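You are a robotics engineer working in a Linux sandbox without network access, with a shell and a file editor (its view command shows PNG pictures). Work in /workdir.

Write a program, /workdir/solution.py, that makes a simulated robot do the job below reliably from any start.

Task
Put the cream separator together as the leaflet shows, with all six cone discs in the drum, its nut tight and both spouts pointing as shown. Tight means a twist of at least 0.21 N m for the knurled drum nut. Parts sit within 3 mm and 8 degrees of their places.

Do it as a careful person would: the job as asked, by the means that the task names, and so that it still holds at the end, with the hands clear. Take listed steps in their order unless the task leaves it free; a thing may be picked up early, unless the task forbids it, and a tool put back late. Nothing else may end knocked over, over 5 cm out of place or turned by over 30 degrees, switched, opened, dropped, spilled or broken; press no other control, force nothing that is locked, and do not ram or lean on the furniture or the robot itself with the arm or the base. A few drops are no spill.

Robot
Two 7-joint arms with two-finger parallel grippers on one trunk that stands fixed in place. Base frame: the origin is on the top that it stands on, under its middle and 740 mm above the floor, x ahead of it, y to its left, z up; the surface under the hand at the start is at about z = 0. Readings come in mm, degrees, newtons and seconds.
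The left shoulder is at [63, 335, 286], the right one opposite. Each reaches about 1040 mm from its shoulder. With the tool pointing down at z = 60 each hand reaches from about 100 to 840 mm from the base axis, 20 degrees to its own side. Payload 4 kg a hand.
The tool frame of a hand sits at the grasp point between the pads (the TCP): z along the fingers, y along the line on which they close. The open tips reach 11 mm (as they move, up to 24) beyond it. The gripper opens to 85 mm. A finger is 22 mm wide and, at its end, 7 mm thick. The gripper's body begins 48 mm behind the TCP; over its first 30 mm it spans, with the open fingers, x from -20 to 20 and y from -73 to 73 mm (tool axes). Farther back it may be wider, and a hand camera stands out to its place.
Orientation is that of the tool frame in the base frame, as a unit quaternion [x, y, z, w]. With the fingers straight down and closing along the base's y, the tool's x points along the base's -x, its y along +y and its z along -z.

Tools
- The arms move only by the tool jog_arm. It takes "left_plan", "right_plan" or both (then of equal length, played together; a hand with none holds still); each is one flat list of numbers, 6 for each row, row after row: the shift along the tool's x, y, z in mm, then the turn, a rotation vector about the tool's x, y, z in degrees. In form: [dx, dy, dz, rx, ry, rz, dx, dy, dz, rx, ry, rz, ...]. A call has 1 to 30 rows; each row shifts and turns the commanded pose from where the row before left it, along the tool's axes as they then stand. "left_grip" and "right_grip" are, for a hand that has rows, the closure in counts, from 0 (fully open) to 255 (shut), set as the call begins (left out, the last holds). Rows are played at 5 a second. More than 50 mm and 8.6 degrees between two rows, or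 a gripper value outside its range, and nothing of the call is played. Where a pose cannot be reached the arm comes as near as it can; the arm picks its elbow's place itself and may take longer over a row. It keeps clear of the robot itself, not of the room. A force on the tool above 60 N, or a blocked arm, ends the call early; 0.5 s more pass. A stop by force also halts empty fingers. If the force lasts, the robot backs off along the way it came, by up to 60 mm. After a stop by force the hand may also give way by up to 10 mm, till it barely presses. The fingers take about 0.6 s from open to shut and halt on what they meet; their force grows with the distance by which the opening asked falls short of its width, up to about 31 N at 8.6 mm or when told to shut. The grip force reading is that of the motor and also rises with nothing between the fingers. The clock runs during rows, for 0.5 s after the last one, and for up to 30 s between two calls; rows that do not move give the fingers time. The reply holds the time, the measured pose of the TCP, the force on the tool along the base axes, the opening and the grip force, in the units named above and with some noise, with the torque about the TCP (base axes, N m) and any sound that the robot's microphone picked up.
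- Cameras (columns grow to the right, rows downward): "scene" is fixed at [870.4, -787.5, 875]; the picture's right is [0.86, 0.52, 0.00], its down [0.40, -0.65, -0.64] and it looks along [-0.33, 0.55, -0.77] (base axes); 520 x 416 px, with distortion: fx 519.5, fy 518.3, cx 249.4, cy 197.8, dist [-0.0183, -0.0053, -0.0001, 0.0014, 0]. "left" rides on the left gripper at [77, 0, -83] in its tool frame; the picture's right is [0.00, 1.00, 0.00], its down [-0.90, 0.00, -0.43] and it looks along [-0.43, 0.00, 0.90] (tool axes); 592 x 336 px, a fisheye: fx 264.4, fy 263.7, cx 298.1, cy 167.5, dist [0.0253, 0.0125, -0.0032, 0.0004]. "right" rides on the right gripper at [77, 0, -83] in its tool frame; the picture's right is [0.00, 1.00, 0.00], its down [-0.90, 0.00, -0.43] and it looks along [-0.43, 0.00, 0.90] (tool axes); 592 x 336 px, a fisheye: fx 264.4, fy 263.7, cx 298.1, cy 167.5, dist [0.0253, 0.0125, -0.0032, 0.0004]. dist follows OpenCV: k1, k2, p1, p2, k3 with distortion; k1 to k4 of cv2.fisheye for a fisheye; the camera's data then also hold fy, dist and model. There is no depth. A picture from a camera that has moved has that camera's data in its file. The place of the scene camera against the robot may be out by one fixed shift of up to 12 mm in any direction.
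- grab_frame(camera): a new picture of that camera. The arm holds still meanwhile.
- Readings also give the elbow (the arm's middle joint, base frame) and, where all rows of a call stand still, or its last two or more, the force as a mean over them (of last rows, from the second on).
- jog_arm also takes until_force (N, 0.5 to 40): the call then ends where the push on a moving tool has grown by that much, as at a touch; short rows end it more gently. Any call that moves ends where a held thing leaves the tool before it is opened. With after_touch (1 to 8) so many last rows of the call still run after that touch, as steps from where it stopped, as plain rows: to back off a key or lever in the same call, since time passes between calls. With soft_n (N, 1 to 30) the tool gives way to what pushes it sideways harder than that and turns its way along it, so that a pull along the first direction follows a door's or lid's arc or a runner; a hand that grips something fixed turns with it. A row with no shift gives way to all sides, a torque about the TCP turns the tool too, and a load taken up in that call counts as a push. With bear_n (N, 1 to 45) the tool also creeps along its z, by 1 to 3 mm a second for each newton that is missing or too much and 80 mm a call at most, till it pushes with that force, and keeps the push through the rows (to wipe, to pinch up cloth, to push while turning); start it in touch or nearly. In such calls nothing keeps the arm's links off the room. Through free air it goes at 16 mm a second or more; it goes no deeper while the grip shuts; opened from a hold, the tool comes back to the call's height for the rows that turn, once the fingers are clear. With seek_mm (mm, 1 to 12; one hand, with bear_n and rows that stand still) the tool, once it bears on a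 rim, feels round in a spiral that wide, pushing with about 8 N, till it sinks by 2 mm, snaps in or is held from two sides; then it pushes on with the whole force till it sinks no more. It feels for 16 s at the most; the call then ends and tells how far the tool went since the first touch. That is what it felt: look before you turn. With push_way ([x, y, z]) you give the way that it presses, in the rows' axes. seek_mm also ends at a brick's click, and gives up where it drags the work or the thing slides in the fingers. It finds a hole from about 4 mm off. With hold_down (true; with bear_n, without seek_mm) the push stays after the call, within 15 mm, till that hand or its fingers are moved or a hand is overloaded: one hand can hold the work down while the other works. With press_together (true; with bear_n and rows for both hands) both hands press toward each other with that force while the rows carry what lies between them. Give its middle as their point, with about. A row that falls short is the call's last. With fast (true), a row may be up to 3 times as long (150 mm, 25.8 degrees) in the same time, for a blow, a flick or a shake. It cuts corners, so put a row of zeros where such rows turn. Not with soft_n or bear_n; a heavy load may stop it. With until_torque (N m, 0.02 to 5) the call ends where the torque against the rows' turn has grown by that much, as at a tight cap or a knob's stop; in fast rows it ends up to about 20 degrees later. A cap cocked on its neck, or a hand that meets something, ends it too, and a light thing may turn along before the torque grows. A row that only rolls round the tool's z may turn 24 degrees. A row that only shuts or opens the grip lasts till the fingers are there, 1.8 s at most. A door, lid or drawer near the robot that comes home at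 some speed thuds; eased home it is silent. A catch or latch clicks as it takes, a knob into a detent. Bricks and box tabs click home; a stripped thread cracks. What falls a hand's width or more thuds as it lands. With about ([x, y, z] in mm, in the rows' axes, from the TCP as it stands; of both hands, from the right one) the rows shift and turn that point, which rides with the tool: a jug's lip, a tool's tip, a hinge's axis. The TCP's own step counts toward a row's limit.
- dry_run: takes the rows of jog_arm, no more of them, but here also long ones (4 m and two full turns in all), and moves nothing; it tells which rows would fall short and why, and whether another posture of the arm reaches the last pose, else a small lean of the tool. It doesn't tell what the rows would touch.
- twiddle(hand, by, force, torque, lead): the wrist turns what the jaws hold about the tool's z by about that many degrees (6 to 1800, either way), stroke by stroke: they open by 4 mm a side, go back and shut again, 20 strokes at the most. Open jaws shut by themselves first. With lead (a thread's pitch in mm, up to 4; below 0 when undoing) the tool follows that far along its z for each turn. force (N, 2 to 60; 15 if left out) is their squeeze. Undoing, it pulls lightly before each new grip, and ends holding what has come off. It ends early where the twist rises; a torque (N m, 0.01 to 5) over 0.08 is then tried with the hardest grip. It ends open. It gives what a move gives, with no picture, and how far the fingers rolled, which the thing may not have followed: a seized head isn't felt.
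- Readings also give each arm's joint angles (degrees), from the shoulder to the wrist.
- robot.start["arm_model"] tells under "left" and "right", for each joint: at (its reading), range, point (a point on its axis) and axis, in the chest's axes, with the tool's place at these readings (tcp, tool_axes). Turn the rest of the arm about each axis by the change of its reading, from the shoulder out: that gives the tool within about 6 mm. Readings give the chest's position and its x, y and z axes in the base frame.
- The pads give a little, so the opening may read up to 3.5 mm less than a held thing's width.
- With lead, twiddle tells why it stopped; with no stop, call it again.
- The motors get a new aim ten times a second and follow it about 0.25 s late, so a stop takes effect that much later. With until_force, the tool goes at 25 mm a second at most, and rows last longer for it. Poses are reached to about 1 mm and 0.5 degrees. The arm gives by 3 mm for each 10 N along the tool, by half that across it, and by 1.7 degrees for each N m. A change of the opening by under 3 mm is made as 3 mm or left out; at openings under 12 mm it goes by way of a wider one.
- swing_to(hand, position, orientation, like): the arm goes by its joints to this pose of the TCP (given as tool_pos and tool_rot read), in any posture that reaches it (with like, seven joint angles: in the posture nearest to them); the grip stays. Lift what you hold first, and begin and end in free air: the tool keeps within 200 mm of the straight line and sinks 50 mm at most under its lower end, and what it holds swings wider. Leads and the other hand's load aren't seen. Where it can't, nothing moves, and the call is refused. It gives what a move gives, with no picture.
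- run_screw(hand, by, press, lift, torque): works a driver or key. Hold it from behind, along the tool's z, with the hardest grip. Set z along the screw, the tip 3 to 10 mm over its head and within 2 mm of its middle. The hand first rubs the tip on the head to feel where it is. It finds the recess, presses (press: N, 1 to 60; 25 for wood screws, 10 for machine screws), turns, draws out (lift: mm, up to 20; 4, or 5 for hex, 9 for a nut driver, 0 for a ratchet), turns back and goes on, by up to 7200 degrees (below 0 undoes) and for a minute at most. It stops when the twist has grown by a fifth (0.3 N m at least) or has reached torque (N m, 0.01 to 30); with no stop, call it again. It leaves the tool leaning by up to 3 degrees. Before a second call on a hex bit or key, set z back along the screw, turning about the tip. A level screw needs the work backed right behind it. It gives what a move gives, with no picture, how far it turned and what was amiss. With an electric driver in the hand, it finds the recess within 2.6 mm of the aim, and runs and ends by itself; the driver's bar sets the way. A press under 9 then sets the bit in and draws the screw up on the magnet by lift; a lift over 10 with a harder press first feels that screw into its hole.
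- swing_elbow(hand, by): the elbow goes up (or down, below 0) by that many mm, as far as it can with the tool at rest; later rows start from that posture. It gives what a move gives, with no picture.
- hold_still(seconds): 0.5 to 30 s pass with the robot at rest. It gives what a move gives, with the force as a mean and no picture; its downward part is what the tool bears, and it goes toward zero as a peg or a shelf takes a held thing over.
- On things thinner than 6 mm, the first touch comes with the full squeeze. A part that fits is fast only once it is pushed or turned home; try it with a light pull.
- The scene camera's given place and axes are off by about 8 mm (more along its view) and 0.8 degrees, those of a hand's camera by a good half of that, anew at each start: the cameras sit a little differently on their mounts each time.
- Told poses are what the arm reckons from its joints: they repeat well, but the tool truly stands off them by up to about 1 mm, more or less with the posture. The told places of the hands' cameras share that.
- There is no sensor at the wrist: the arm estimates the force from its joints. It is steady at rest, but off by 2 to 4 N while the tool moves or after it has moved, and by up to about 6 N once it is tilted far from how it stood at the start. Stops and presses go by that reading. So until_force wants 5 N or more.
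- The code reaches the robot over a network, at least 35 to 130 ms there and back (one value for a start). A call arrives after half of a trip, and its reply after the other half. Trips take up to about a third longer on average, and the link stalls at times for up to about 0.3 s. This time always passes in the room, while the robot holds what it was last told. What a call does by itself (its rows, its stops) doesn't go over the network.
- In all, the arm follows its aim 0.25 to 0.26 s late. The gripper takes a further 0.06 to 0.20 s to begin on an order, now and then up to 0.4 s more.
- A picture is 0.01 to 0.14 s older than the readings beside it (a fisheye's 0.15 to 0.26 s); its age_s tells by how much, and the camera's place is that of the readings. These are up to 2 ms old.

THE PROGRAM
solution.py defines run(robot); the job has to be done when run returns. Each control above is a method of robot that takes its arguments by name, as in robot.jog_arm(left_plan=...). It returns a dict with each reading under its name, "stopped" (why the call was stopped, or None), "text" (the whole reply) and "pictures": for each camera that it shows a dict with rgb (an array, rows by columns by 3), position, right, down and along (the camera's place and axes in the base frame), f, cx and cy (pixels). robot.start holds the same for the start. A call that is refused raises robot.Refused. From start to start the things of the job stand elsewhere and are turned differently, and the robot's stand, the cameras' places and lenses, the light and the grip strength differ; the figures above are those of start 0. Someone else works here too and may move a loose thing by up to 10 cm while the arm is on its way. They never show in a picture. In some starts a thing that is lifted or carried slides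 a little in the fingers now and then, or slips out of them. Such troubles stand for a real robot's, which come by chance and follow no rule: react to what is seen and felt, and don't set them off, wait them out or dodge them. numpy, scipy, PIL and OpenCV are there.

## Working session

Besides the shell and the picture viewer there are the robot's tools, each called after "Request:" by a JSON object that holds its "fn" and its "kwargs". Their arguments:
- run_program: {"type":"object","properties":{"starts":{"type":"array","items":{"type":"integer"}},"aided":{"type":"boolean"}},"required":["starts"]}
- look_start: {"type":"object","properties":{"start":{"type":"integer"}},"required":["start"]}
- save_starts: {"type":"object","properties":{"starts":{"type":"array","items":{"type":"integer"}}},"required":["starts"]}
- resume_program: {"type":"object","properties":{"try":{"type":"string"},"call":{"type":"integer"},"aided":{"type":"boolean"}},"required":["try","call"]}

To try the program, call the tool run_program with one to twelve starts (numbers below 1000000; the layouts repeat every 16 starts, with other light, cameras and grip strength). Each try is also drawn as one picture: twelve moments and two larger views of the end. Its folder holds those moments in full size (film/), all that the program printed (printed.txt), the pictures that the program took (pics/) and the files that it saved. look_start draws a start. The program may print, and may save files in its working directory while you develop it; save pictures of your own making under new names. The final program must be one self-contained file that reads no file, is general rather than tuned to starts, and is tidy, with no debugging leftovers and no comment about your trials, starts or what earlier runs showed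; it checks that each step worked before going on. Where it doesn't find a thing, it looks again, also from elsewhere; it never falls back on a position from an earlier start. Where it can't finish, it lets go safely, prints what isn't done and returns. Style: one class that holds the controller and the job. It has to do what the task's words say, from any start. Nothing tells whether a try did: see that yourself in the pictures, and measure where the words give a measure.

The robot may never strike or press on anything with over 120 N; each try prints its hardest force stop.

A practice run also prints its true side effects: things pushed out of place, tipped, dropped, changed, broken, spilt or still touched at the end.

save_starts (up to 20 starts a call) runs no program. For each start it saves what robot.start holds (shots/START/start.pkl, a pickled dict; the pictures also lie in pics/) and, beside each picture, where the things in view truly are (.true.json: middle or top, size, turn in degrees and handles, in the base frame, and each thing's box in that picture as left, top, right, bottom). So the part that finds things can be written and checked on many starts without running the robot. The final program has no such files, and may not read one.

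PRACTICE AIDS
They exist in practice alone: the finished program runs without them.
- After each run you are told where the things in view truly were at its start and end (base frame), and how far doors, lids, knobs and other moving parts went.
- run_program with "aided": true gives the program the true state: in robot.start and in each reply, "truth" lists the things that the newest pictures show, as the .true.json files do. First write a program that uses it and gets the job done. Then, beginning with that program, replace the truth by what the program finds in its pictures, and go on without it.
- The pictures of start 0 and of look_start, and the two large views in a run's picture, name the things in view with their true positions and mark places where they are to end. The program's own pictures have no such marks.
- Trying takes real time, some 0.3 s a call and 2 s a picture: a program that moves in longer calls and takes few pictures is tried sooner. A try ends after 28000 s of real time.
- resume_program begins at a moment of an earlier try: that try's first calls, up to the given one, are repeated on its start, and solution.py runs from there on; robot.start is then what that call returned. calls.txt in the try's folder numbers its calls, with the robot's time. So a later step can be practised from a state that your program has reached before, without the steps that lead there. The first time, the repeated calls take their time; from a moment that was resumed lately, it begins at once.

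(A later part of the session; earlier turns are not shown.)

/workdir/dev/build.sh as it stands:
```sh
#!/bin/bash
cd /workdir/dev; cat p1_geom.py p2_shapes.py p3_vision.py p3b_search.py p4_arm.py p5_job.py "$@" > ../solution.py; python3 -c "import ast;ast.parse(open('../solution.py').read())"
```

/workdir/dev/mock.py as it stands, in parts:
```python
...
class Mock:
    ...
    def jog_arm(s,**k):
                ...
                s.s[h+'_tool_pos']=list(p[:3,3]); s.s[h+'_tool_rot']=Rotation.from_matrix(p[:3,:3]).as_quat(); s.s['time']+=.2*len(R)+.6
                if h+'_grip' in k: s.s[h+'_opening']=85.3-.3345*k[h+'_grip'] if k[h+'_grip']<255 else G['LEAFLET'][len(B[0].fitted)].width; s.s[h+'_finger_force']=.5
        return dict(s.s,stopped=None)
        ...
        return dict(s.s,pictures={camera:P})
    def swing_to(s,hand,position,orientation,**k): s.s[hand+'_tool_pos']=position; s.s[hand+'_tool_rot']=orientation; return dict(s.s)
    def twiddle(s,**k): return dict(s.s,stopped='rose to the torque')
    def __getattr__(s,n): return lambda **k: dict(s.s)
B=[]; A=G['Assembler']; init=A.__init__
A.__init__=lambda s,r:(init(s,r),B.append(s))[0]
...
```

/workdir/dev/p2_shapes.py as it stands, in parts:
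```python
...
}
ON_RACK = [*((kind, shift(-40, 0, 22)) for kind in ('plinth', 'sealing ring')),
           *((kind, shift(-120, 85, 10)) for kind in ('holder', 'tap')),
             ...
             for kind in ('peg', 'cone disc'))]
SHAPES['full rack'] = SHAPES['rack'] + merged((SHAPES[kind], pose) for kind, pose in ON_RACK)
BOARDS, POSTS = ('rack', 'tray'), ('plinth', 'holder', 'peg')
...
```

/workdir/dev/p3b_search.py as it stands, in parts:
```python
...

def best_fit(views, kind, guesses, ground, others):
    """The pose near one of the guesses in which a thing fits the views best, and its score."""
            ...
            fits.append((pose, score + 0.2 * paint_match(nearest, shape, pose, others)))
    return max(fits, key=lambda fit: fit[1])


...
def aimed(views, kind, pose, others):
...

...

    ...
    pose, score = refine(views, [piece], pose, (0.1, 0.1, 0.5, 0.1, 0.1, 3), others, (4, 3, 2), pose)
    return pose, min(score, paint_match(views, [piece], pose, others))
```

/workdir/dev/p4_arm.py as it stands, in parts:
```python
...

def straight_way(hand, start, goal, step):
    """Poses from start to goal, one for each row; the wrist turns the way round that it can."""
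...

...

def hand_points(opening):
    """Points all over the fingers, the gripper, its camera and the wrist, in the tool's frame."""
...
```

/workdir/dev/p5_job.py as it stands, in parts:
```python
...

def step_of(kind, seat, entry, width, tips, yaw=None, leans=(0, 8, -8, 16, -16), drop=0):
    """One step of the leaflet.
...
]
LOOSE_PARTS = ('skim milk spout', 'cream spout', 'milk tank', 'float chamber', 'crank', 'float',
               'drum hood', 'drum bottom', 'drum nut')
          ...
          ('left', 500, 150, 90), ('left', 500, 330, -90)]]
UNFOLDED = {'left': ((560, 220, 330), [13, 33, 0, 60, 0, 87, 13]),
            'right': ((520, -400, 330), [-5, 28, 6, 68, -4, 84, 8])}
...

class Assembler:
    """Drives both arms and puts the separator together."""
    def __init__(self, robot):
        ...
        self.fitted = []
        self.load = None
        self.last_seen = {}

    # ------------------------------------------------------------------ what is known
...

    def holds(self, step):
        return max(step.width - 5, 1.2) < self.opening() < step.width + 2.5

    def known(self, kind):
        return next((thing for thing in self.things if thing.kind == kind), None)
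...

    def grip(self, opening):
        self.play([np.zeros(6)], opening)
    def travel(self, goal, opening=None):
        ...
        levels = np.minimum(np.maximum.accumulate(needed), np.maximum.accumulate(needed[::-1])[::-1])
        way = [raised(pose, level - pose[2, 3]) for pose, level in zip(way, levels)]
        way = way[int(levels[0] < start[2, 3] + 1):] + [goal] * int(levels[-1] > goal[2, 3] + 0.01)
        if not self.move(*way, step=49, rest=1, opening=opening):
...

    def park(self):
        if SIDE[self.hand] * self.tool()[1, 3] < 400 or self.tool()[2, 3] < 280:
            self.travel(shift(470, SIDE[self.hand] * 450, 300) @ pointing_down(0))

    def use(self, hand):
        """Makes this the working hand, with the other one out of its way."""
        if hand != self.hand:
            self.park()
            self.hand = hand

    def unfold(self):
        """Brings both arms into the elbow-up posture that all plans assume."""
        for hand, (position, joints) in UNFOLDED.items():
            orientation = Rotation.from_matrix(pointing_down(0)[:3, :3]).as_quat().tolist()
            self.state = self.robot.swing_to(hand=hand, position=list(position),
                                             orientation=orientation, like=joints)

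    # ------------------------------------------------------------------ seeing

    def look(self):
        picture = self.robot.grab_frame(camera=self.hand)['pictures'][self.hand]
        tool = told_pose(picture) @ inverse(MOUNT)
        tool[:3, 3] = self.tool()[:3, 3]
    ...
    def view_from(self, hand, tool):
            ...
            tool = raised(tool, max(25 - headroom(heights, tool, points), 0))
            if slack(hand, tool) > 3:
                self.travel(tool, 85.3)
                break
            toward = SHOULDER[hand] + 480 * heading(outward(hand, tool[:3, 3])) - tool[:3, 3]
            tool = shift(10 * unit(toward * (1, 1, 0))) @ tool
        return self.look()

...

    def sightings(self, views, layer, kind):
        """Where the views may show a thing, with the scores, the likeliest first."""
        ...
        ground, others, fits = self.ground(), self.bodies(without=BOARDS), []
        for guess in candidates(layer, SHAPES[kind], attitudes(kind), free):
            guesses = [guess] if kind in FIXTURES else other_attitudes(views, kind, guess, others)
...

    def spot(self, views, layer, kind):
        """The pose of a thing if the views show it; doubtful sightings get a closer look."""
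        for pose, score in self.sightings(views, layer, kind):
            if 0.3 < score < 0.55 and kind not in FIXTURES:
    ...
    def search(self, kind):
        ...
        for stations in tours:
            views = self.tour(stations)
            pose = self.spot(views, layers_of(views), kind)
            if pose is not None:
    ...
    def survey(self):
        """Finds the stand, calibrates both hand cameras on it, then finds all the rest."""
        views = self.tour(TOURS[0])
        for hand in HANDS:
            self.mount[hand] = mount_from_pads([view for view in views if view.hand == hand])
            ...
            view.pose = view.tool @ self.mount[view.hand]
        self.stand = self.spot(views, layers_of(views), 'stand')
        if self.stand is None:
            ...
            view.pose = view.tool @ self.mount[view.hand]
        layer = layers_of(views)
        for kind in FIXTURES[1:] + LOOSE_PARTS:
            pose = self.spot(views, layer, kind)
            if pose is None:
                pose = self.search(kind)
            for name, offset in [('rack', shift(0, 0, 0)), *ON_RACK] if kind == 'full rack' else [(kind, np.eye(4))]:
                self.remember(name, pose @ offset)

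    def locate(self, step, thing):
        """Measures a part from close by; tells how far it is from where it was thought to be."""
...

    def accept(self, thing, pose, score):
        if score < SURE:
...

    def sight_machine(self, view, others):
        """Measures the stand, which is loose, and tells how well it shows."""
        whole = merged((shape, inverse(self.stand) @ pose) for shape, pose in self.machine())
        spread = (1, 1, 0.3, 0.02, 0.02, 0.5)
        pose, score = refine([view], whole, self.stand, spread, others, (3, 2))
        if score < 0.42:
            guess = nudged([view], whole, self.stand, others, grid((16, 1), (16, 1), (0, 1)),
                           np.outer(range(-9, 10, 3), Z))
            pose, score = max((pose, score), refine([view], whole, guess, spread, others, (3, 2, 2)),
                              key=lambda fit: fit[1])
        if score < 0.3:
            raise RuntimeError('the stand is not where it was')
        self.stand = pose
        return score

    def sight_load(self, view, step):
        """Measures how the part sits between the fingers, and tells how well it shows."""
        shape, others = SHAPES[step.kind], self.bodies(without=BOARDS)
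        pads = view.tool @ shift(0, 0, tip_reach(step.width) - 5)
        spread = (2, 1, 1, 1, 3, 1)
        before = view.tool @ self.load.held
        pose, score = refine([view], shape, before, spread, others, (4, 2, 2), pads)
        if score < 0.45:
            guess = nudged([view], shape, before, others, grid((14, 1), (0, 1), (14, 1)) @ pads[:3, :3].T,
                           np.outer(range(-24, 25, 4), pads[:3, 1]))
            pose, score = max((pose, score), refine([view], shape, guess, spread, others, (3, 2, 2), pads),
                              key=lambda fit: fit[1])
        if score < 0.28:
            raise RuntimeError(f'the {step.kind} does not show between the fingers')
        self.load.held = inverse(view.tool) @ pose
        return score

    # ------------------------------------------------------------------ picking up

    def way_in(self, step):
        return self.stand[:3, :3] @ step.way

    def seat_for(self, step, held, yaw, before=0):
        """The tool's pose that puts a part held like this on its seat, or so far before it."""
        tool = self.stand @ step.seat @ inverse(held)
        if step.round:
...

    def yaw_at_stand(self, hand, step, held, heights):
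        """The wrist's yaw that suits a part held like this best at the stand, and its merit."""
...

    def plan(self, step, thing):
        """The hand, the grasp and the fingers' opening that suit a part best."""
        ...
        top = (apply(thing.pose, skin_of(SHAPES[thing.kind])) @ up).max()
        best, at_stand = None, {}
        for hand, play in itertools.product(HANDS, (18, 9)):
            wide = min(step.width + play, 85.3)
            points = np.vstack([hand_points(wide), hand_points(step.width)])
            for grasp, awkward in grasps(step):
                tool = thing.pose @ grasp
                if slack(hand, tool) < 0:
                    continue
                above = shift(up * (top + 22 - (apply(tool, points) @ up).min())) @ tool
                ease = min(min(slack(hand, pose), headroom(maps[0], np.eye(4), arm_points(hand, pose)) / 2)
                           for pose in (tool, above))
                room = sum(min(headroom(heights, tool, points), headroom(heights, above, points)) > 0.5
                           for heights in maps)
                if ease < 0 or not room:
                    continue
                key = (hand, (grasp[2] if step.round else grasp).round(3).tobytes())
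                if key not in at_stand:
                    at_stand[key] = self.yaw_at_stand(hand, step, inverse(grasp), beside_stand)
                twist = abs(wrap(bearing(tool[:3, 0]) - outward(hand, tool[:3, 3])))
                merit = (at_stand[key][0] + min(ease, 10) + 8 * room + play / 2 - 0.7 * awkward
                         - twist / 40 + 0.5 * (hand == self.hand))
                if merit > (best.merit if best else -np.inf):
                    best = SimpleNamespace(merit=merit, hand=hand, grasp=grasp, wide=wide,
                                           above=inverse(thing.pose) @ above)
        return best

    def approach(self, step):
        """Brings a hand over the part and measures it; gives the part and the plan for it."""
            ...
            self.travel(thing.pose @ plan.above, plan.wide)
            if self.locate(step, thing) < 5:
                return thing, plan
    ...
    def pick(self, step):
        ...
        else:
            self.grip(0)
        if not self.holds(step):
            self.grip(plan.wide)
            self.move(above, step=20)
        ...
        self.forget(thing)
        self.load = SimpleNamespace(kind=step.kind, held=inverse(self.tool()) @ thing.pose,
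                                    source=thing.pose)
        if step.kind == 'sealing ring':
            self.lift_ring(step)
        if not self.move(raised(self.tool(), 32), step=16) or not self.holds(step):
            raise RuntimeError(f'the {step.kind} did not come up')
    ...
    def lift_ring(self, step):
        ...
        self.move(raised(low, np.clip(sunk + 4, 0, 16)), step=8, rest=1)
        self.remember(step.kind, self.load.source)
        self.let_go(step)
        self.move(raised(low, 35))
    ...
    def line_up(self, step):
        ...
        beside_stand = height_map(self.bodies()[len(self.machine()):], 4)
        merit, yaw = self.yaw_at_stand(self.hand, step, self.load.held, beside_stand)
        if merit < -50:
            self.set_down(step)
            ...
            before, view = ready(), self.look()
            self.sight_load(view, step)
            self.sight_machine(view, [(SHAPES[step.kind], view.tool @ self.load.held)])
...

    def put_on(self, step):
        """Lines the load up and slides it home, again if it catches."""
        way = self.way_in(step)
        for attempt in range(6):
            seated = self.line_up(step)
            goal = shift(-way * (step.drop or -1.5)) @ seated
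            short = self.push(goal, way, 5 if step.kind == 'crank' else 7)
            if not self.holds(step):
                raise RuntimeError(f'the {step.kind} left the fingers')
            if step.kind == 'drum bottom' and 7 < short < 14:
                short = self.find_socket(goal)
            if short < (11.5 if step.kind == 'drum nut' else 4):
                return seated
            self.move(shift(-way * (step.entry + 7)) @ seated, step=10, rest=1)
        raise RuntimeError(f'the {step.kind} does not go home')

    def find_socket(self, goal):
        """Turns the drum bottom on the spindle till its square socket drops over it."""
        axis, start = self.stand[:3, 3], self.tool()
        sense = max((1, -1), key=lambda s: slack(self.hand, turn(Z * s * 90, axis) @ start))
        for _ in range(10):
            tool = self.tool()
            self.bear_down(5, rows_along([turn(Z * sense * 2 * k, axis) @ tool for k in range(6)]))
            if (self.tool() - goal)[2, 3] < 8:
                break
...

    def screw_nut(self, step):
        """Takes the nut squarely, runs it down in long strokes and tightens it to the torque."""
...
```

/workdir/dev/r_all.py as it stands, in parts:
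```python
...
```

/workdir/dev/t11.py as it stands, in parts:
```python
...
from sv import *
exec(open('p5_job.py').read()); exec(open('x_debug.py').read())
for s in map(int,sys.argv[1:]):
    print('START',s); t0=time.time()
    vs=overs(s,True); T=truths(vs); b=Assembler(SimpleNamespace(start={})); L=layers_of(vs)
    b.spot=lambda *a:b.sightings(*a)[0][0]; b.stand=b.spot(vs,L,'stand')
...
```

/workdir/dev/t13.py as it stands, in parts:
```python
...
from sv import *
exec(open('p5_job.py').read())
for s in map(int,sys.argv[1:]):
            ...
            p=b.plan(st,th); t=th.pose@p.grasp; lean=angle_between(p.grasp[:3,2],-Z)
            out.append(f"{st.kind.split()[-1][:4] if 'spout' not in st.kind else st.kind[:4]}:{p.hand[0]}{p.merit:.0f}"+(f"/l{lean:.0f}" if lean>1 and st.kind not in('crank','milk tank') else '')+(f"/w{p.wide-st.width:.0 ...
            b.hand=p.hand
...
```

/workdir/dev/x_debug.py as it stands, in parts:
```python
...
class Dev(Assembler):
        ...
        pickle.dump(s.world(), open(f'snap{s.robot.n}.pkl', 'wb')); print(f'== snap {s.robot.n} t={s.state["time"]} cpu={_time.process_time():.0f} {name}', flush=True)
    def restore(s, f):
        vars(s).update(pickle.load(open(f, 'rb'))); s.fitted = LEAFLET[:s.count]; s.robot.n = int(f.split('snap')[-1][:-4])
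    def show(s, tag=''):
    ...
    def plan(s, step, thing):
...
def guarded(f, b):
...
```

```bash
cd /workdir/dev; python3 - <<'E'
s=open('p5_job.py').read()
def sub(a,b,new):
    """replace from the start of a up to the start of b"""
    global s
    i=s.index(a); j=s.index(b,i) if b else len(s); s=s[:i]+new+s[j:]
def rep(a,b,n=1):
    global s
    assert s.count(a)==n,(a,s.count(a)); s=s.replace(a,b)

sub('def step_of(','LOOSE_PARTS = ','''def grip_of(width, tips, leans=(0,), wall=0, slant=0, spacing=15, to_seat=True, awkward=0):
    """A way to grip a part: the width between the fingers, and the height of their tips on it.

    leans: by how much the hand may lean. wall, slant: the radius and slope of a pinched wall.
    spacing: the angle between grasps. to_seat: whether the fingers have room at the seat.
    """
    return SimpleNamespace(**locals())


def step_of(kind, seat, entry, *grips, yaw=None, drop=0, proud=0):
    """One step of the leaflet.

    seat: the part's height on the stand. entry: how far above that it meets what guides it.
    yaw: its turn against the stand, if that matters. drop: how far above its seat it is let go.
    proud: how far above its seat it stays till it is screwed down.
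    """
    return SimpleNamespace(kind=kind, seat=shift(0, 0, seat) @ turn(Z * (yaw or 0)), entry=entry,
                           grips=grips, round=yaw is None, drop=drop, proud=proud, way=-Z)


LEANS = (0, 8, -8, 16, -16, 24, -24)
LEAFLET = [
    SimpleNamespace(kind='crank', seat=shift(50, 0, 74.4) @ turn(Y * 90), entry=32,
                    grips=[grip_of(7.9, 21, (28, 22, 34))], round=False, drop=0, proud=0, way=-X),
    step_of('drum bottom', 111.7, 12, grip_of(16, 57, LEANS)),
    step_of('sealing ring', 127.7, 68, grip_of(56, -8, spacing=30), drop=9.5),
    *(step_of('cone disc', 132 + 4.55 * k, 63 - 4.55 * k, grip_of(48, -3), drop=max(5 - 4 * k, 1.5))
      for k in range(6)),
    step_of('drum hood', 131.7, 63, grip_of(58.2, 10, LEANS[:5])),
    step_of('drum nut', 181, 14, grip_of(28.2, 2, (0, 11, -11, 22, -22, 33, -33), spacing=5), proud=8.1),
    step_of('skim milk spout', 99.6, 95, grip_of(79.4, 62.5),
            grip_of(8.9, 50, LEANS, wall=39.2, to_seat=False), yaw=230),
    step_of('cream spout', 161.6, 33, grip_of(8.9, 29, LEANS[:5], wall=39.2),
            grip_of(79.4, 36.5, awkward=8), yaw=310),
    step_of('float chamber', 197.6, 6, grip_of(8.9, 24, LEANS, wall=39.2), grip_of(79.4, 36.5, awkward=8)),
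    step_of('float', 209.3, 31, grip_of(11.4, 15, LEANS)),
    step_of('milk tank', 233.6, 6, grip_of(5.5, 60, LEANS[:5], wall=69.4, slant=6.3)),
    step_of('tap', 245.3, 18, grip_of(21.6, 77, LEANS)),
]
''')
sub("UNFOLDED = ",'class Assembler:','''PARKED = {hand: shift(470, SIDE[hand] * 450, 300) @ pointing_down(0) for hand in HANDS}
PARKED_JOINTS = {hand: [-16 * SIDE[hand], 22, 0, 80, 0, 78, -16 * SIDE[hand]] for hand in HANDS}
SURE, CLEAR = 0.46, 0.6
NUT_PITCH, NUT_STROKE, NUT_TORQUE = 1.5, 260, 0.3
NO_WAY = -100


def grasps(step):
    """The ways to hold a part: the grip, the tool's pose in the part's frame, and how awkward it is."""
    for grip in step.grips:
        behind = shift(0, 0, -tip_reach(grip.width))
        for lean in grip.leans:
            if step.kind == 'crank':
                lying = shift(0, 0, 20.9) @ turn(Z * 180) @ turn(X * 90)
                corner = shift(-23.5, 0, -5) @ pointing_down(0) @ turn(-Y * lean) @ shift(-11, 0, 0)
                yield grip, lying @ corner @ behind, abs(lean - grip.leans[0])
                continue
            aside = np.sign(lean) * min(abs(lean) / 3, 4)
            tips = grip.tips + (11 - abs(aside)) * np.sin(np.radians(abs(lean)))
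            for side, spin in itertools.product((-1, 1) if grip.wall else (0,), range(-165, 195, grip.spacing)):
                pipe_hidden, pipe_in_the_way = abs(spin) > 105, side and abs(spin + 90 * side) < 40
                if step.round or not (pipe_hidden or pipe_in_the_way):
                    place = turn(Z * spin) @ shift(0, side * grip.wall, tips) @ turn(-X * side * grip.slant)
                    grasp = place @ pointing_down(0) @ turn(Y * lean) @ shift(aside, 0, 0) @ behind
                    yield grip, grasp, abs(lean) + grip.awkward


def misfit(shape, pose, seat):
    """How far a part is from its seat, in mm; a turn by 1.6 degrees counts as one."""
    skin = skin_of(shape)
    middle = (skin.min(0) + skin.max(0)) / 2
    return max(np.linalg.norm(apply(pose, middle) - apply(seat, middle)),
               np.linalg.norm(rotation_vector(inverse(seat) @ pose)) / 1.6)


''')
rep("        self.load = None\n        self.last_seen = {}","        self.load = None\n        self.released = None\n        self.last_seen = {}")
sub("    def holds(self, step):","    def known(",'''    def holds(self, grip):
        return max(grip.width - 5, 1.2) < self.opening() < grip.width + 2.5

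''')
rep("    def grip(self, opening):","    def set_fingers(self, opening):")
s=s.replace("self.grip(","self.set_fingers(")
sub("    def park(self):","    # ------------------------------------------------------------------ seeing",'''    def park(self):
        if SIDE[self.hand] * self.tool()[1, 3] < 400 or self.tool()[2, 3] < 280:
            self.travel(PARKED[self.hand])

    def unfold(self):
        """Swings the arm to its parking place, into the elbow-up posture that all plans assume."""
        pose = PARKED[self.hand]
        self.state = self.robot.swing_to(
            hand=self.hand, position=pose[:3, 3].tolist(), like=PARKED_JOINTS[self.hand],
            orientation=Rotation.from_matrix(pose[:3, :3]).as_quat().tolist())

    def use(self, hand):
        """Makes this the working hand, in a good posture and with the other one out of its way."""
        if hand != self.hand:
            self.park()
            self.hand = hand
        sagging = elbow_for(hand, self.tool())[0][2] - self.state[f'{hand}_elbow'][2]
        if sagging > 25 or self.state[f'{hand}_joint angles'][5] < 0:
            self.park()
            self.unfold()

''')
rep("def sightings(self, views, layer, kind):","def sightings(self, views, kind):")
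rep("for guess in candidates(layer, SHAPES[kind], attitudes(kind), free):","for guess in candidates(layers_of(views, others), SHAPES[kind], attitudes(kind), free):")
rep("def spot(self, views, layer, kind):","def spot(self, views, kind):")
rep("self.sightings(views, layer, kind)","self.sightings(views, kind)")
rep("""            views = self.tour(stations)
            pose = self.spot(views, layers_of(views), kind)""","""            pose = self.spot(self.tour(stations), kind)""")
rep("self.spot(views, layers_of(views), 'stand')","self.spot(views, 'stand')")
rep("        layer = layers_of(views)\n","")
rep("pose = self.spot(views, layer, kind)","pose = self.spot(views, kind)")
rep('''        views = self.tour(TOURS[0])
        for hand in HANDS:''','''        self.stand, self.things = None, []
        for self.hand in HANDS:
            self.unfold()
        views = self.tour(TOURS[0])
        for hand in HANDS:''')
rep('''            for name, offset in [('rack', shift(0, 0, 0)), *ON_RACK] if kind == 'full rack' else [(kind, np.eye(4))]:
''','''            for name, offset in ON_RACK if kind == 'full rack' else [(kind, np.eye(4))]:
''')
sub("    def locate(self, step, thing):","    def accept(",'''    def locate(self, thing):
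        """Measures a part from close by; tells how far it is from where it was thought to be."""
        views, shape, others = [self.look()], SHAPES[thing.kind], self.bodies(thing, BOARDS)
        turns = np.outer(range(-12, 13, 3) if thing.kind == 'crank' else [0], Z)
        guess = nudged(views, shape, thing.pose, others, grid((12, 1), (12, 1), (0, 1)), turns)
        before = thing.pose
        self.accept(thing, *best_fit(views, thing.kind, [guess], self.ground(), others))
        if 'spout' in thing.kind:
            self.accept(thing, *aimed(views, thing.kind, thing.pose, others))
        return gap(shape, before, thing.pose)

''')
sub("    def sight_machine(","    # ------------------------------------------------------------------ picking up",'''    def sight_machine(self, view, others):
        """Measures the stand, which is loose, and tells how well it shows."""
        whole = merged((shape, inverse(self.stand) @ pose) for shape, pose in self.machine())
        spread = (1, 1, 0.3, 0.02, 0.02, 0.5)
        fit = refine([view], whole, self.stand, spread, others, (3, 2))
        for extents, good in (([16], 0.42), ([110, 16], 0.33)):
            if fit[1] < good:
                guess = self.stand
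                for extent in extents:
                    offsets = grid((extent, 1 + extent // 100), (extent, 1 + extent // 100), (0, 1))
                    guess = nudged([view], whole, guess, others, offsets, np.outer(range(-9, 10, 3), Z))
                fit = best_of(fit, refine([view], whole, guess, (2, 2, *spread[2:5], 4), others, (3, 2, 2)))
        if fit[1] < 0.3:
            raise RuntimeError('the stand is not where it was')
        self.stand = fit[0]
        return fit[1]

    def sight_load(self, view):
        """Measures how the part sits between the fingers, and tells how well it shows."""
        kind, others = self.load.kind, self.bodies(without=BOARDS)
        pads = view.tool @ shift(0, 0, tip_reach(self.load.grip.width) - 5)
        shape, before, spread = SHAPES[kind], view.tool @ self.load.held, (2, 1, 1, 1, 3, 1)
        pose, score = refine([view], shape, before, spread, others, (4, 2, 2), pads)
        if score < 0.45:
            guess = nudged([view], shape, before, others, grid((14, 1), (0, 1), (14, 1)) @ pads[:3, :3].T,
                           np.outer(range(-24, 25, 4), pads[:3, 1]))
            pose, score = best_of((pose, score), refine([view], shape, guess, spread, others, (3, 2, 2), pads))
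        if score < 0.28:
            raise RuntimeError(f'the {kind} does not show between the fingers')
        if 'spout' in kind:
            turned, shown = aimed([view], kind, pose, others)
            pose = turned if shown > SURE else pose
        self.load.held = inverse(view.tool) @ pose
        return score

    def sight_seated(self, step, height=0):
        """Measures a part that was let go at its seat; where it doesn't show, looks from elsewhere."""
        shape, spread = SHAPES[step.kind], (1, 1, 2, 2, 2, 4)
        for turned in (None, -50, 50):
            if turned is None and np.linalg.norm((self.tool() - self.stand)[:2, 3]) < 150:
                view = self.look()
            else:
                yaw = outward(self.hand, self.stand[:3, 3]) + (turned or 0)
                view = self.view_from(self.hand, shift(self.stand[:3, 3]) @ pointing_down(yaw))
            self.sight_machine(view, [(shape, raised(self.stand @ step.seat, height))])
            seat, others = raised(self.stand @ step.seat, height), self.machine()
            pose, score = refine([view], shape, seat, spread, others, (4, 3, 2), seat)
            if score < 0.48:
                guess = nudged([view], shape, raised(seat, 3), others, grid((3, 1), (3, 1), (10, 1)),
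                               grid((8, 2), (8, 2), (0, 1)))
                pose, score = best_of((pose, score), refine([view], shape, guess, spread, others, (3, 2, 2), guess))
            if 'spout' in step.kind and score > 0.4:
                pose, score = aimed([view], step.kind, pose, others)
            if score > 0.4:
                return pose
        self.released = None
        self.last_seen[step.kind] = self.stand[:3, 3]
        raise RuntimeError(f'the {step.kind} does not show in its place')

''')
sub("    def yaw_at_stand(","    def plan(",'''    def yaw_at_stand(self, hand, step, grip, held, heights):
        """The wrist's yaw that suits a part held like this best at the stand, and its merit."""
        middle, points, options = outward(hand, self.stand[:3, 3]), hand_points(grip.width), []
        top = max(apply(pose, skin_of(shape))[:, 2].max() for shape, pose in self.machine()[-2:])
        over = max(step.entry, (top - step.seat[2, 3]) * -step.way[2]) + 22
        for turned in range(-135, 136, 15) if step.round else [0]:
            poses = [self.seat_for(step, held, middle + turned, before) for before in (0, over)]
            spare = min(min(slack(hand, pose), headroom(heights, pose, points), 10) for pose in poses)
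            options.append((spare - abs(turned) / 60 if spare >= 0 and grip.to_seat else NO_WAY,
                            middle + turned))
        return max(options)

''')
sub("        best, at_stand = None, {}","    def approach(",'''        best, at_stand = None, {}
        for hand, play, (grip, grasp, awkward) in itertools.product(HANDS, (18, 9), grasps(step)):
            tool, wide = thing.pose @ grasp, min(grip.width + play, 85.3)
            if slack(hand, tool) < 0:
                continue
            points = np.vstack([hand_points(wide), hand_points(grip.width)])
            above = shift(up * (top + 22 - (apply(tool, points) @ up).min())) @ tool
            ease = min(min(slack(hand, pose), headroom(maps[0], np.eye(4), arm_points(hand, pose)) / 2)
                       for pose in (tool, above))
            room = sum(min(headroom(heights, tool, points), headroom(heights, above, points)) > 0.5
                       for heights in maps)
            if ease < 0 or not room:
                continue
            held = inverse(grasp)
            key = (hand, *(held[:, 2:] if step.round else held).round(2).ravel())
            if key not in at_stand:
                at_stand[key] = self.yaw_at_stand(hand, step, grip, held, beside_stand)[0]
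            twist = abs(wrap(bearing(tool[:3, 0]) - outward(hand, tool[:3, 3])))
            merit = (at_stand[key] + min(ease, 10) + 8 * room + play / 2 - 0.7 * awkward
                     - twist / 40 + 0.5 * (hand == self.hand))
            if merit > (best.merit if best else -np.inf):
                best = SimpleNamespace(merit=merit, hand=hand, grip=grip, grasp=grasp, wide=wide,
                                       above=inverse(thing.pose) @ above)
        return best

''')
rep("self.locate(step, thing) < 5","self.locate(thing) < 5")
rep("""        if not self.holds(step):
            self.set_fingers(plan.wide)""","""        if not self.holds(plan.grip):
            self.set_fingers(plan.wide)""")
rep("""        self.load = SimpleNamespace(kind=step.kind, held=inverse(self.tool()) @ thing.pose,
                                    source=thing.pose)""","""        self.load = SimpleNamespace(kind=step.kind, grip=plan.grip, source=thing.pose, corrections=0,
                                    held=inverse(self.tool()) @ thing.pose)""")
rep("step=16) or not self.holds(step):","step=16) or not self.holds(plan.grip):")
rep("""        self.remember(step.kind, self.load.source)
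        self.let_go(step)""","""        self.remember(step.kind, self.load.source)
        self.let_go()""")
rep("""        merit, yaw = self.yaw_at_stand(self.hand, step, self.load.held, beside_stand)
        if merit < -50:""","""        merit, yaw = self.yaw_at_stand(self.hand, step, self.load.grip, self.load.held, beside_stand)
        if merit == NO_WAY:""")
rep("self.sight_load(view, step)","self.sight_load(view)")
sub("    def put_on(self, step):","    def find_socket(",'''    def put_on(self, step):
        """Lines the load up and slides it home, again if it catches; then lets go of it."""
        way = self.way_in(step)
        for _ in range(6):
            seated = self.line_up(step)
            goal = shift(-way * (step.drop or -1.5)) @ seated
            short = self.push(goal, way, 5 if step.kind == 'crank' else 7)
            if not self.holds(self.load.grip):
                raise RuntimeError(f'the {step.kind} left the fingers')
            if step.kind == 'drum bottom' and 7 < short < 14:
                short = self.find_socket(goal)
            if short < step.proud + 3.7:
                self.released = SimpleNamespace(load=self.load, hand=self.hand, tool=self.tool())
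                self.let_go()
                self.move(self.drawn_back(step, self.tool()), step=25, rest=1)
                return
            self.move(shift(-way * (step.entry + 7)) @ seated, step=10, rest=1)
        raise RuntimeError(f'the {step.kind} does not go home')

    def drawn_back(self, step, tool):
        """The tool's pose with the open fingers clear of a part that they have put on."""
        return tool @ shift(0, 0, -45) if step.kind == 'crank' else raised(tool, 45)

''')
sub("    def screw_nut(",None,'''    def tighten(self, step):
        """Takes the nut squarely, runs it down in long strokes and tightens it to the torque."""
        grip, square, _ = next(grasps(step))

        def hold(hand, before):
            yaw = outward(hand, self.stand[:3, 3]) + NUT_STROKE / 2
            return self.seat_for(step, inverse(square), yaw, before)

        self.use(max(HANDS, key=lambda hand: min(slack(hand, hold(hand, 45)), 5) + (hand == self.hand)))
        self.travel(hold(self.hand, 45), grip.width + 12)
        height = min((self.sight_seated(step, step.proud) - step.seat)[2, 3], step.proud)
        self.move(hold(self.hand, 45), hold(self.hand, height), step=15, rest=1, opening=grip.width + 12)
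        self.settle(hold(self.hand, height))
        for _ in range(int(height / NUT_PITCH * 360 / NUT_STROKE)):
            self.set_fingers(0)
            turning = self.bear_down(4, rolls(NUT_STROKE), until_torque=0.5)
            self.set_fingers(grip.width + 12)
            if not turning:
                break
            self.play(rolls(-NUT_STROKE))
        self.play(rolls(wrap(bearing(self.tool()[:3, 0]) - outward(self.hand, self.stand[:3, 3])) - 40))
        for _ in range(5):
            self.state = self.robot.twiddle(hand=self.hand, by=540, lead=NUT_PITCH, torque=NUT_TORQUE)
            if 'rose to the torque' in (self.state['stopped'] or ''):
                self.move(raised(self.tool(), 45), rest=1)
                return
        raise RuntimeError('the drum nut does not come tight')

    def correct(self, step, pose):
        """Presses a part down that lies askew, or takes it off again by the same grip."""
        load, tool, way = self.released.load, self.released.tool, self.way_in(step)
        point, opening = Z * load.grip.tips, min(load.grip.width + 12, 85.3)
        tool = shift(apply(pose, point) - apply(tool @ load.held, point)) @ tool
        load.corrections += 1
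        self.use(self.released.hand)
        if gap([KNUCKLE], self.tool(), self.drawn_back(step, tool)) > 30:
            self.travel(self.drawn_back(step, tool))
        self.move(self.drawn_back(step, tool), opening=load.grip.width - 8 if step.drop else opening)
        self.push(tool, tool[:3, 2], 7)
        if not step.drop:
            self.set_fingers(0)
        if step.drop or not self.holds(load.grip):
            self.set_fingers(opening)
            self.move(self.drawn_back(step, self.tool()), step=25, rest=1)
            return
        load.held = inverse(self.tool()) @ pose
        self.load, self.released = load, None
        self.move(shift(-way * (step.entry + 7)) @ self.tool(), step=10, rest=1)

    def clear_places(self, kind):
        """Poses in which a part can stand on the bare table, the nearest to the stand first."""
        rest = attitudes(kind)[0][0]
        skin, heights = apply(rest, skin_of(SHAPES[kind])[::5]), height_map(self.bodies(), 14)
        places = grid((200, 25), (525, 25), (0, 1)) + (500, -100, 0)
        for place in sorted(places, key=lambda p: np.linalg.norm(p - self.stand[:3, 3] + 60 * X)):
            poses = [shift(place) @ turn(Z * yaw) for yaw in range(0, 360, 20)]
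            poses = [pose @ rest for pose in poses if not heights[cells_of(apply(pose, skin))].any()]
            if poses:
                yield poses

    def set_down(self, step, for_good=False):
        """Stands the load on a clear patch of the table from which it can be put on, and lets go."""
        held, heights = self.load.held, height_map(self.bodies(), 8)
        points = hand_points(min(self.load.grip.width + 12, 85.3))

        def ease(pose):
            tool = pose @ inverse(held)
            twist = abs(wrap(bearing(tool[:3, 0]) - outward(self.hand, tool[:3, 3])))
            room = min(headroom(heights, tool, points) + 1, headroom(heights, np.eye(4), arm_points(self.hand, tool)))
            return min(slack(self.hand, tool), slack(self.hand, raised(tool, 60)), 100 * room, 10) - twist / 60

        for poses in self.clear_places(step.kind):
            pose = max(poses, key=ease)
            if ease(pose) < 0:
                continue
            plan = self.plan(step, SimpleNamespace(kind=step.kind, pose=pose))
            if for_good or plan and plan.merit > 0:
                self.travel(raised(pose @ inverse(held), 20))
                self.push(raised(pose @ inverse(held), -6), -Z, 6)
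                self.let_go()
                self.remember(step.kind, pose)
                self.move(raised(self.tool(), 45))
                return
        raise LookupError(f'there is no room to put the {step.kind} down')

    def let_go(self):
        self.set_fingers(min(self.load.grip.width + 12, 85.3))
        self.load = None

    # ------------------------------------------------------------------ the steps

    def fit(self, step):
        """Does one step of the leaflet, or what is left of it, and checks it."""
        if not self.released:
            if not self.load:
                self.pick(step)
            self.put_on(step)
        if step.proud:
            self.tighten(step)
        pose = self.sight_seated(step)
        if misfit(SHAPES[step.kind], pose, self.stand @ step.seat) > 2.5 + self.released.load.corrections / 3:
            if not step.proud:
                self.correct(step, pose)
            raise RuntimeError(f'the {step.kind} was not quite in its place')
        self.released = None
        self.fitted.append(step)

    def recover(self):
        """After a mishap: notes a lost load and frees the fingers."""
        if self.load and not self.holds(self.load.grip):
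            self.last_seen[self.load.kind] = self.tool()[:3, 3]
            self.let_go()
        self.use(self.hand)

    def persist(self, action, tries):
        """Does something, and begins it anew after each mishap."""
        for attempt in range(tries):
            try:
                if attempt:
                    self.recover()
                return action()
            except (RuntimeError, self.robot.Refused) as trouble:
                print(f'Trying again: {trouble}.')
        raise LookupError('this step failed too often')

    def withdraw(self):
        """Puts down what is still held, and takes both hands away from the machine."""
        if self.load:
            self.set_down(LEAFLET[len(self.fitted)], for_good=True)
        self.park()

    def assemble(self):
        for step in LEAFLET[len(self.fitted):]:
            self.persist(functools.partial(self.fit, step), 14 if step.kind == 'sealing ring' else 9)

    def run(self):
        try:
            self.persist(self.survey, 3)
            self.assemble()
        except LookupError as trouble:
            print(f'Giving up: {trouble}.')
        try:
            self.persist(self.withdraw, 3)
        except LookupError as trouble:
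            print(f'The hands are not clear: {trouble}.')
        undone = [step.kind for step in LEAFLET[len(self.fitted):]]
        print(f'Not fitted: {", ".join(undone)}.' if undone else 'The separator is put together.')
''')
open('p5_job.py','w').write(s)

s=open('p2_shapes.py').read()
rep("""ON_RACK = [*((kind, shift(-40, 0, 22))""","""ON_RACK = [('rack', np.eye(4)),
           *((kind, shift(-40, 0, 22))""")
rep("SHAPES['rack'] + merged(","merged(")
open('p2_shapes.py','w').write(s)
s=open('p4_arm.py').read()
rep("def hand_points(opening):","@functools.lru_cache(32)\ndef hand_points(opening):")
open('p4_arm.py','w').write(s)
s=open('p3b_search.py').read()
rep("    return max(fits, key=lambda fit: fit[1])\n","    return best_of(*fits)\n")
rep("def best_fit(",'''def best_of(*fits):
    return max(fits, key=lambda fit: fit[1])


def best_fit(''')
rep("    return pose, min(score, paint_match(views, [piece], pose, others))","    return pose, min(score + 0.1, paint_match(views, [piece], pose, others) + 0.1)")
open('p3b_search.py','w').write(s)

s=open('x_debug.py').read()
sub("    def locate(s, step, thing):","def guarded(",'''    def locate(s, thing):
        try: r = super().locate(thing); print(f'  moved {r:.1f}', end=''); return r
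        finally: print('  loc', s.pname, s.tru(thing.kind, thing.pose[:3, 3]))
    def pick(s, step): super().pick(step); s.show('picked')
    def unfold(s): s.show('unfold'); super().unfold(); s.show('unfolded')
    def sight_load(s, view):
        a = s.load.held; r = super().sight_load(view); d = s.load.held @ inverse(a)
        print(f'  held {r:.2f} d', (s.load.held - a)[:3, 3].round(1), rotation_vector(d).round(1), 'open', s.opening(), s.pname, s.tru(s.load.kind, s.tool()[:3, 3]), (view.tool @ s.load.held)[:3, 3].round(1)); return r
    def sight_machine(s, view, others):
        b = s.stand; r = super().sight_machine(view, others); print(f'  stand {r:.2f} d', (s.stand - b)[:3, 3].round(1), f'yaw {bearing(s.stand[:3,0]):.1f}', s.tru('stand')); return r
    def push(s, goal, way, force):
        r = super().push(goal, way, force); print(f'  push short {r:.1f} off', (s.tool() - goal)[:3, 3].round(1), 'F', s.state[s.hand + '_force'], 'n', s.robot.n); return r
    def lift_ring(s, step):
        o = s.opening()
        try: super().lift_ring(step)
        finally: print('  ring', o, s.opening(), s.pname, s.tru('ring'))
    def sight_seated(s, step, height=0):
        r = super().sight_seated(step, height); seat = s.stand @ step.seat
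        print(f'  check {LAST[0]:.2f}', fmt(inverse(seat) @ r), f'misfit {misfit(SHAPES[step.kind], r, seat):.1f}', s.pname, s.tru(step.kind, seat[:3, 3] + 8 * Z)); return r
    def set_down(s, step, for_good=False): print('  SET DOWN'); super().set_down(step, for_good); print('  set down at', fmt(s.known(step.kind).pose))
    def fit(s, step):
        s.tag = step.kind; print('--', len(s.fitted), step.kind); super().fit(step); s.snap(step.kind)
    def recover(s):
        s.show('trouble'); print('   ', s.tru(s.tag, s.tool()[:3, 3])); s.snap('trouble'); super().recover()
LAST = [0]; _refine = refine
def refine(*a):
    r = _refine(*a); LAST[0] = r[1]; return r
''')
rep("wide {p.wide:.0f}'","wide {p.wide:.0f} grip {p.grip.width}'")
rep("    def restore(s, f):\n        vars(s).update(pickle.load(open(f, 'rb')));","    def restore(s, f):\n        vars(s).update(pickle.load(open(f, 'rb')));")
rep("[l.strip()[14:] for l in open('log.txt') if l.startswith('Trying')]","[l.strip().split(': ')[-1][4:50] for l in open('log.txt') if l.startswith(('Trying', 'Giving'))]")
open('x_debug.py','w').write(s)

s=open('mock.py').read()
rep("G['LEAFLET'][len(B[0].fitted)].width","W[0]")
rep("B=[]; A=","W=[0]; _plan=G['Assembler'].plan\ndef plan(s,st,th):\n    p=_plan(s,st,th)\n    if p and not s.load: W[0]=p.grip.width\n    return p\nG['Assembler'].plan=plan; G['aimed']=lambda v,k,p,o:(p,.6)\nB=[]; A=")
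rep("s.s[hand+'_tool_rot']=orientation; return","s.s[hand+'_tool_rot']=orientation; s.s[hand+'_elbow']=[0,0,900]; return")
open('mock.py','w').write(s)
s=open('t13.py').read()
rep("(f\"/w{p.wide-st.width:.0f}\" if p.wide<min(st.width+17,85) else '')","(f\"/w{p.wide-p.grip.width:.0f}\" if p.wide<min(p.grip.width+17,85) else '')+('/LIP' if p.grip.width>79 else '')")
open('t13.py','w').write(s)
s=open('t11.py').read()
s=s.replace("; L=layers_of(vs)","").replace("vs,L,","vs,").replace("[('rack', shift(0, 0, 0)), *ON_RACK]","ON_RACK")
open('t11.py','w').write(s)
E
./build.sh x_debug.py r_all.py; (python3 t13.py 0 1 2 3 4 5 > /tmp/a.txt &  python3 t13.py 6 7 9 11 12 15 >/tmp/b.txt; wait); cat /tmp/a.txt /tmp/b.txt; python3 mock.py 6; grep -E "SLACK|Trace|Error|SET|set down|Trying|Giving" /tmp/mock/log.txt | head
```

```text
0 [ 527. -191.] cran:l53 bott:r53 ring:r53 disc:r53 disc:r53 disc:r53 disc:r53 disc:r53 disc:r53 hood:r53 nut:r46/l11 skim:l-57 crea:r53 cham:l44/l8 floa:r53 tank:l52 tap:r50 5
1 [551. -85.] cran:l53 bott:r53 ring:r53 disc:r53 disc:r53 disc:r53 disc:r53 disc:r53 disc:r53 hood:r48/l8 nut:r53 skim:l46/LIP crea:l53 cham:l53 floa:r53 tank:l52 tap:r47/l8 4
2 [ 520. -186.] cran:l53 bott:r53 ring:r53 disc:r53 disc:r53 disc:r53 disc:r53 disc:r53 disc:r53 hood:r53 nut:r36/l11 skim:r48/LIP crea:r53 cham:l47/l8 floa:r53 tank:r53 tap:r51 5
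3 [ 510. -192.] cran:l52 bott:r53 ring:r53 disc:r53 disc:r53 disc:r53 disc:r53 disc:r53 disc:r53 hood:r53 nut:r53 skim:l-57/LIP crea:r53 cham:l47/l8 floa:r53 tank:r53 tap:r49 5
4 [519. -86.] cran:l53 bott:r53 ring:r53 disc:r53 disc:r53 disc:r53 disc:r53 disc:r53 disc:r53 hood:r53 nut:r53 skim:l53/LIP crea:l53 cham:l53 floa:r52 tank:l52 tap:r47/l8 5
5 [509. -90.] cran:l53 bott:r53 ring:r53 disc:r53 disc:r53 disc:r53 disc:r53 disc:r53 disc:r53 hood:r53 nut:r53 skim:l53/LIP crea:l53 cham:l53 floa:r53 tank:l53 tap:r47/l8 4
6 [ 521. -182.] cran:l52 bott:r53 ring:r53 disc:r53 disc:r53 disc:r53 disc:r53 disc:r53 disc:r53 hood:r53 nut:r27/l33 skim:r43/LIP crea:r53 cham:l47/l8 floa:r53 tank:r53 tap:r50 5
7 [523. -87.] cran:l48 bott:r53 ring:r53 disc:r53 disc:r53 disc:r53 disc:r53 disc:r53 disc:r53 hood:r53 nut:r53 skim:l53/LIP crea:l53 cham:l53 floa:r53 tank:l52 tap:r47/l8 5
9 [ 517. -186.] cran:l53 bott:r53 ring:r53 disc:r53 disc:r53 disc:r53 disc:r53 disc:r53 disc:r53 hood:r53 nut:l22/l11 skim:l-57 crea:r53 cham:l47/l8 floa:r53 tank:l52 tap:r50 4
11 [521. -86.] cran:l53 bott:r53 ring:r52 disc:r53 disc:r53 disc:r53 disc:r53 disc:r53 disc:r53 hood:r53 nut:r53 skim:r53/LIP crea:r53 cham:l53 floa:r53 tank:l52 tap:r47/l8 4
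12 [528.  16.] cran:l46 bott:r53 ring:r53 disc:r53 disc:r53 disc:r53 disc:r53 disc:r53 disc:r53 hood:r53 nut:r53 skim:l53/LIP crea:l53 cham:l53 floa:r53 tank:l53 tap:l48/l8 5
15 [530. -89.] cran:l53 bott:r53 ring:r52 disc:r53 disc:r53 disc:r53 disc:r53 disc:r53 disc:r53 hood:r53 nut:r53 skim:l52/LIP crea:l53 cham:l53 floa:r53 tank:l52 tap:r47/l8 5
17 fitted; finished ; t 403.20000000000016 []
SLACK right -4 [630.  92. 149.]
```

```bash
cd /workdir/dev; python3 - <<'E'
s=open('p5_job.py').read()
def rep(a,b,n=1):
    global s
    assert s.count(a)==n,(a,s.count(a)); s=s.replace(a,b)
rep("way = [raised(pose, level - pose[2, 3]) for pose, level in zip(way, levels)]","way = [within_reach(self.hand, raised(pose, level - pose[2, 3]), 12) for pose, level in zip(way, levels)]")
rep("+ [goal] * int(levels[-1] > goal[2, 3] + 0.01)","+ [goal] * int(np.abs(way[-1] - goal).max() > 0.01)")
rep("""            if slack(hand, tool) > 3:
                self.travel(tool, 85.3)
                break
            toward = SHOULDER[hand] + 480 * heading(outward(hand, tool[:3, 3])) - tool[:3, 3]
            tool = shift(10 * unit(toward * (1, 1, 0))) @ tool
""","""            if slack(hand, tool) > 0:
                self.travel(tool, 85.3)
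                break
            tool = within_reach(hand, tool, 12)
""")
rep("above = shift(up * (top + 22 - (apply(tool, points) @ up).min())) @ tool","above = shift(up * max(top + 22 - (apply(tool, points) @ up).min(), 32)) @ tool")
open('p5_job.py','w').write(s)
s=open('p4_arm.py').read()
rep("def straight_way(",'''def within_reach(hand, tool, limit):
    """The tool's pose, drawn toward the middle of the arm's range by up to limit if it lies beyond."""
    for _ in range(limit // 3):
        if slack(hand, tool) > 0:
            break
        toward = SHOULDER[hand] + 480 * heading(outward(hand, tool[:3, 3])) - tool[:3, 3]
        tool = shift(3 * unit(toward * (1, 1, 0))) @ tool
    return tool


def straight_way(''')
open('p4_arm.py','w').write(s)
E
cat > t17.py <<'E'
"""offline detection on the survey pictures of whole runs: misses only"""
from pv import *
import time, io, contextlib
for run in sys.argv[1:]:
    t0=time.time(); vs,b=survey_of(run); T={t['name']:t for v in vs for t in v.truth or []}; b.things=[]; out=[]
    for k in FIXTURES[1:]+LOOSE_PARTS:
        with contextlib.redirect_stdout(io.StringIO()): F=b.sightings(vs,k)
        p,sc=F[0]
        if k in T and k in LOOSE_PARTS:
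            sk=apply(p,skin_of(SHAPES[k])); d=np.linalg.norm(((sk.min(0)+sk.max(0))/2-T[k]['centre'])[:2])
            out.append(f"{k[:2]}{k.split()[-1][:2]} {sc:.2f}/{len(F)}"+(f' MISS{d:.0f}' if d>8 else ''))
        else: out.append(f'{k[-4:]} {sc:.2f}/{len(F)}')
        for name, offset in ON_RACK if k == 'full rack' else [(k, np.eye(4))]: b.remember(name, p @ offset)
    print(run,', '.join(out),round(time.time()-t0))
E
(python3 t17.py 033_start16 033_start17 033_start18 > /tmp/a.txt &  python3 t17.py 033_start22 033_start24 033_start28 >/tmp/b.txt; wait); cat /tmp/a.txt /tmp/b.txt; ./build.sh x_debug.py r_all.py; python3 mock.py 0; grep -E "SLACK|Trace|Error|SET|set down|Trying|Giving" /tmp/mock/log.txt | head
```

```text
033_start16 rack 0.71/1, tray 0.65/1, flet 0.67/1, sksp 0.74/1, crsp 0.62/1, mita 0.76/1, flch 0.67/1, crcr 0.73/1, flfl 0.83/1, drho 0.79/1, drbo 0.51/8,  nut 0.53/8 52
033_start17 rack 0.77/1, tray 0.76/1, flet 0.78/6, sksp 0.74/1, crsp 0.64/1, mita 0.49/8 MISS9, flch 0.64/1, crcr 0.81/1, flfl 0.88/1, drho 0.81/1, drbo 0.74/1,  nut 0.64/1 48
033_start18 rack 0.79/1, tray 0.61/1, flet 0.72/8, sksp 0.71/1, crsp 0.60/1 MISS8, mita 0.83/1, flch 0.65/1, crcr 0.62/1, flfl 0.87/1, drho 0.57/8, drbo 0.48/8 MISS8,  nut 0.83/1 53
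033_start22 rack 0.79/1, tray 0.73/1, flet 0.64/2, sksp 0.75/1, crsp 0.68/1, mita 0.65/1, flch 0.61/1, crcr 0.79/1, flfl 0.88/1, drho 0.83/1, drbo 0.67/1,  nut 0.62/1 44
033_start24 rack 0.73/1, tray 0.61/1, flet 0.64/1, sksp 0.73/1, crsp 0.61/1, mita 0.83/1, flch 0.62/1, crcr 0.73/1, flfl 0.80/1, drho 0.72/1, drbo 0.54/8,  nut 0.62/1 49
033_start28 rack 0.83/1, tray 0.53/8, flet 0.68/7, sksp 0.69/1, crsp 0.58/8, mita 0.70/1, flch 0.56/8, crcr 0.68/1, flfl 0.92/1, drho 0.59/8, drbo 0.76/1,  nut 0.70/1 62
17 fitted; finished ; t 417.40000000000026 ['skim milk spout needs another grip.']
  SET DOWN
  set down at [ 375. -150.    0.] z[0. 0.] yaw -100.0
Trying again: the skim milk spout needs another grip.
```

```bash
cd /workdir/dev; grep "== snap" ../runs/033_start16/log.txt | sed -n 11,14p; cat > r_res.py <<'E'
def run(robot):
    b = Dev(Spy(robot)); b.restore('SNAP')
    def go():
        b.assemble(); b.withdraw()
    guarded(go, b)
E
cat > res.sh <<'E'
#!/bin/bash
# res.sh RUN SNAP : build a resume program
cd /workdir/dev; sed "s#SNAP#/workdir/runs/$1/snap$2.pkl#" r_res.py > /tmp/r_res.py; ./build.sh x_debug.py /tmp/r_res.py
E
chmod +x res.sh; ./res.sh 033_start16 244; ls ../runs/033_start16/snap244.pkl
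```

```text
== snap 196 t=323.4 cpu=36 drum hood
== snap 244 t=483.9 cpu=38 drum nut
== snap 246 t=488.1 cpu=39 trouble
== snap 259 t=513.4 cpu=43 trouble
../runs/033_start16/snap244.pkl
```

Request:
{"fn": "resume_program", "kwargs": {"try": "033_start16", "call": 244, "aided": true}}

```text
start 16: the program ran to its end; ended at 669 s after 119 calls; force stops 0; side effects: none; picture: runs/034_start16/film.png
truly, at the start (base frame, mm): separator stand middle [526.0, -178.0, 62.0], turned 91.0 degrees; crank middle [452.0, 44.0, 21.0], turned 87.0 degrees; drum bottom middle [412.0, -549.0, 42.0], turned 146.0 degrees; sealing ring middle [500.0, -405.0, 24.0], turned 91.0 degrees; cone disc middle [661.0, -488.0, 29.0], turned 91.0 degrees; cone disc middle [660.0, -403.0, 29.0], turned 91.0 degrees; cone disc middle [660.0, -318.0, 29.0], turned 91.0 degrees; cone disc middle [581.0, -489.0, 29.0], turned 91.0 degrees; cone disc middle [580.0, -404.0, 29.0], turned 91.0 degrees; cone disc middle [580.0, -319.0, 29.0], turned 91.0 degrees; drum hood middle [676.0, -172.0, 25.0], turned 36.0 degrees; skim milk spout middle [662.0, 62.0, 44.0], turned 37.0 degrees; cream spout middle [558.0, 73.0, 31.0], turned 137.0 degrees; float chamber middle [665.0, 268.0, 31.0], turned 156.0 degrees; float middle [494.0, -491.0, 24.0], turned 74.0 degrees; milk tank middle [460.0, 303.0, 51.0], turned -130.0 degrees
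truly, at the end (base frame, mm): separator stand middle [526.0, -178.0, 62.0], turned 91.0 degrees; crank middle [525.0, -106.0, 47.0], turned 91.0 degrees; skim milk spout middle [546.0, -202.0, 134.0], turned 91.0 degrees; cream spout middle [545.0, -176.0, 183.0], turned 91.0 degrees; float chamber middle [526.0, -189.0, 219.0], turned 155.0 degrees; milk tank middle [526.0, -188.0, 277.0], turned 125.0 degrees; tap rod middle [527.0, -188.0, 293.0], turned 107.0 degrees; left separator board middle [540.0, -404.0, 22.0], turned 91.0 degrees; separator leaflet middle [245.0, -414.0, 133.0], turned 93.0 degrees; right separator board middle [558.0, 130.0, 5.0], turned 87.0 degrees
17 fitted; finished ; t 669.0 ['skim milk spout is no longer where it was.', 'skim milk spout needs another grip.']
```

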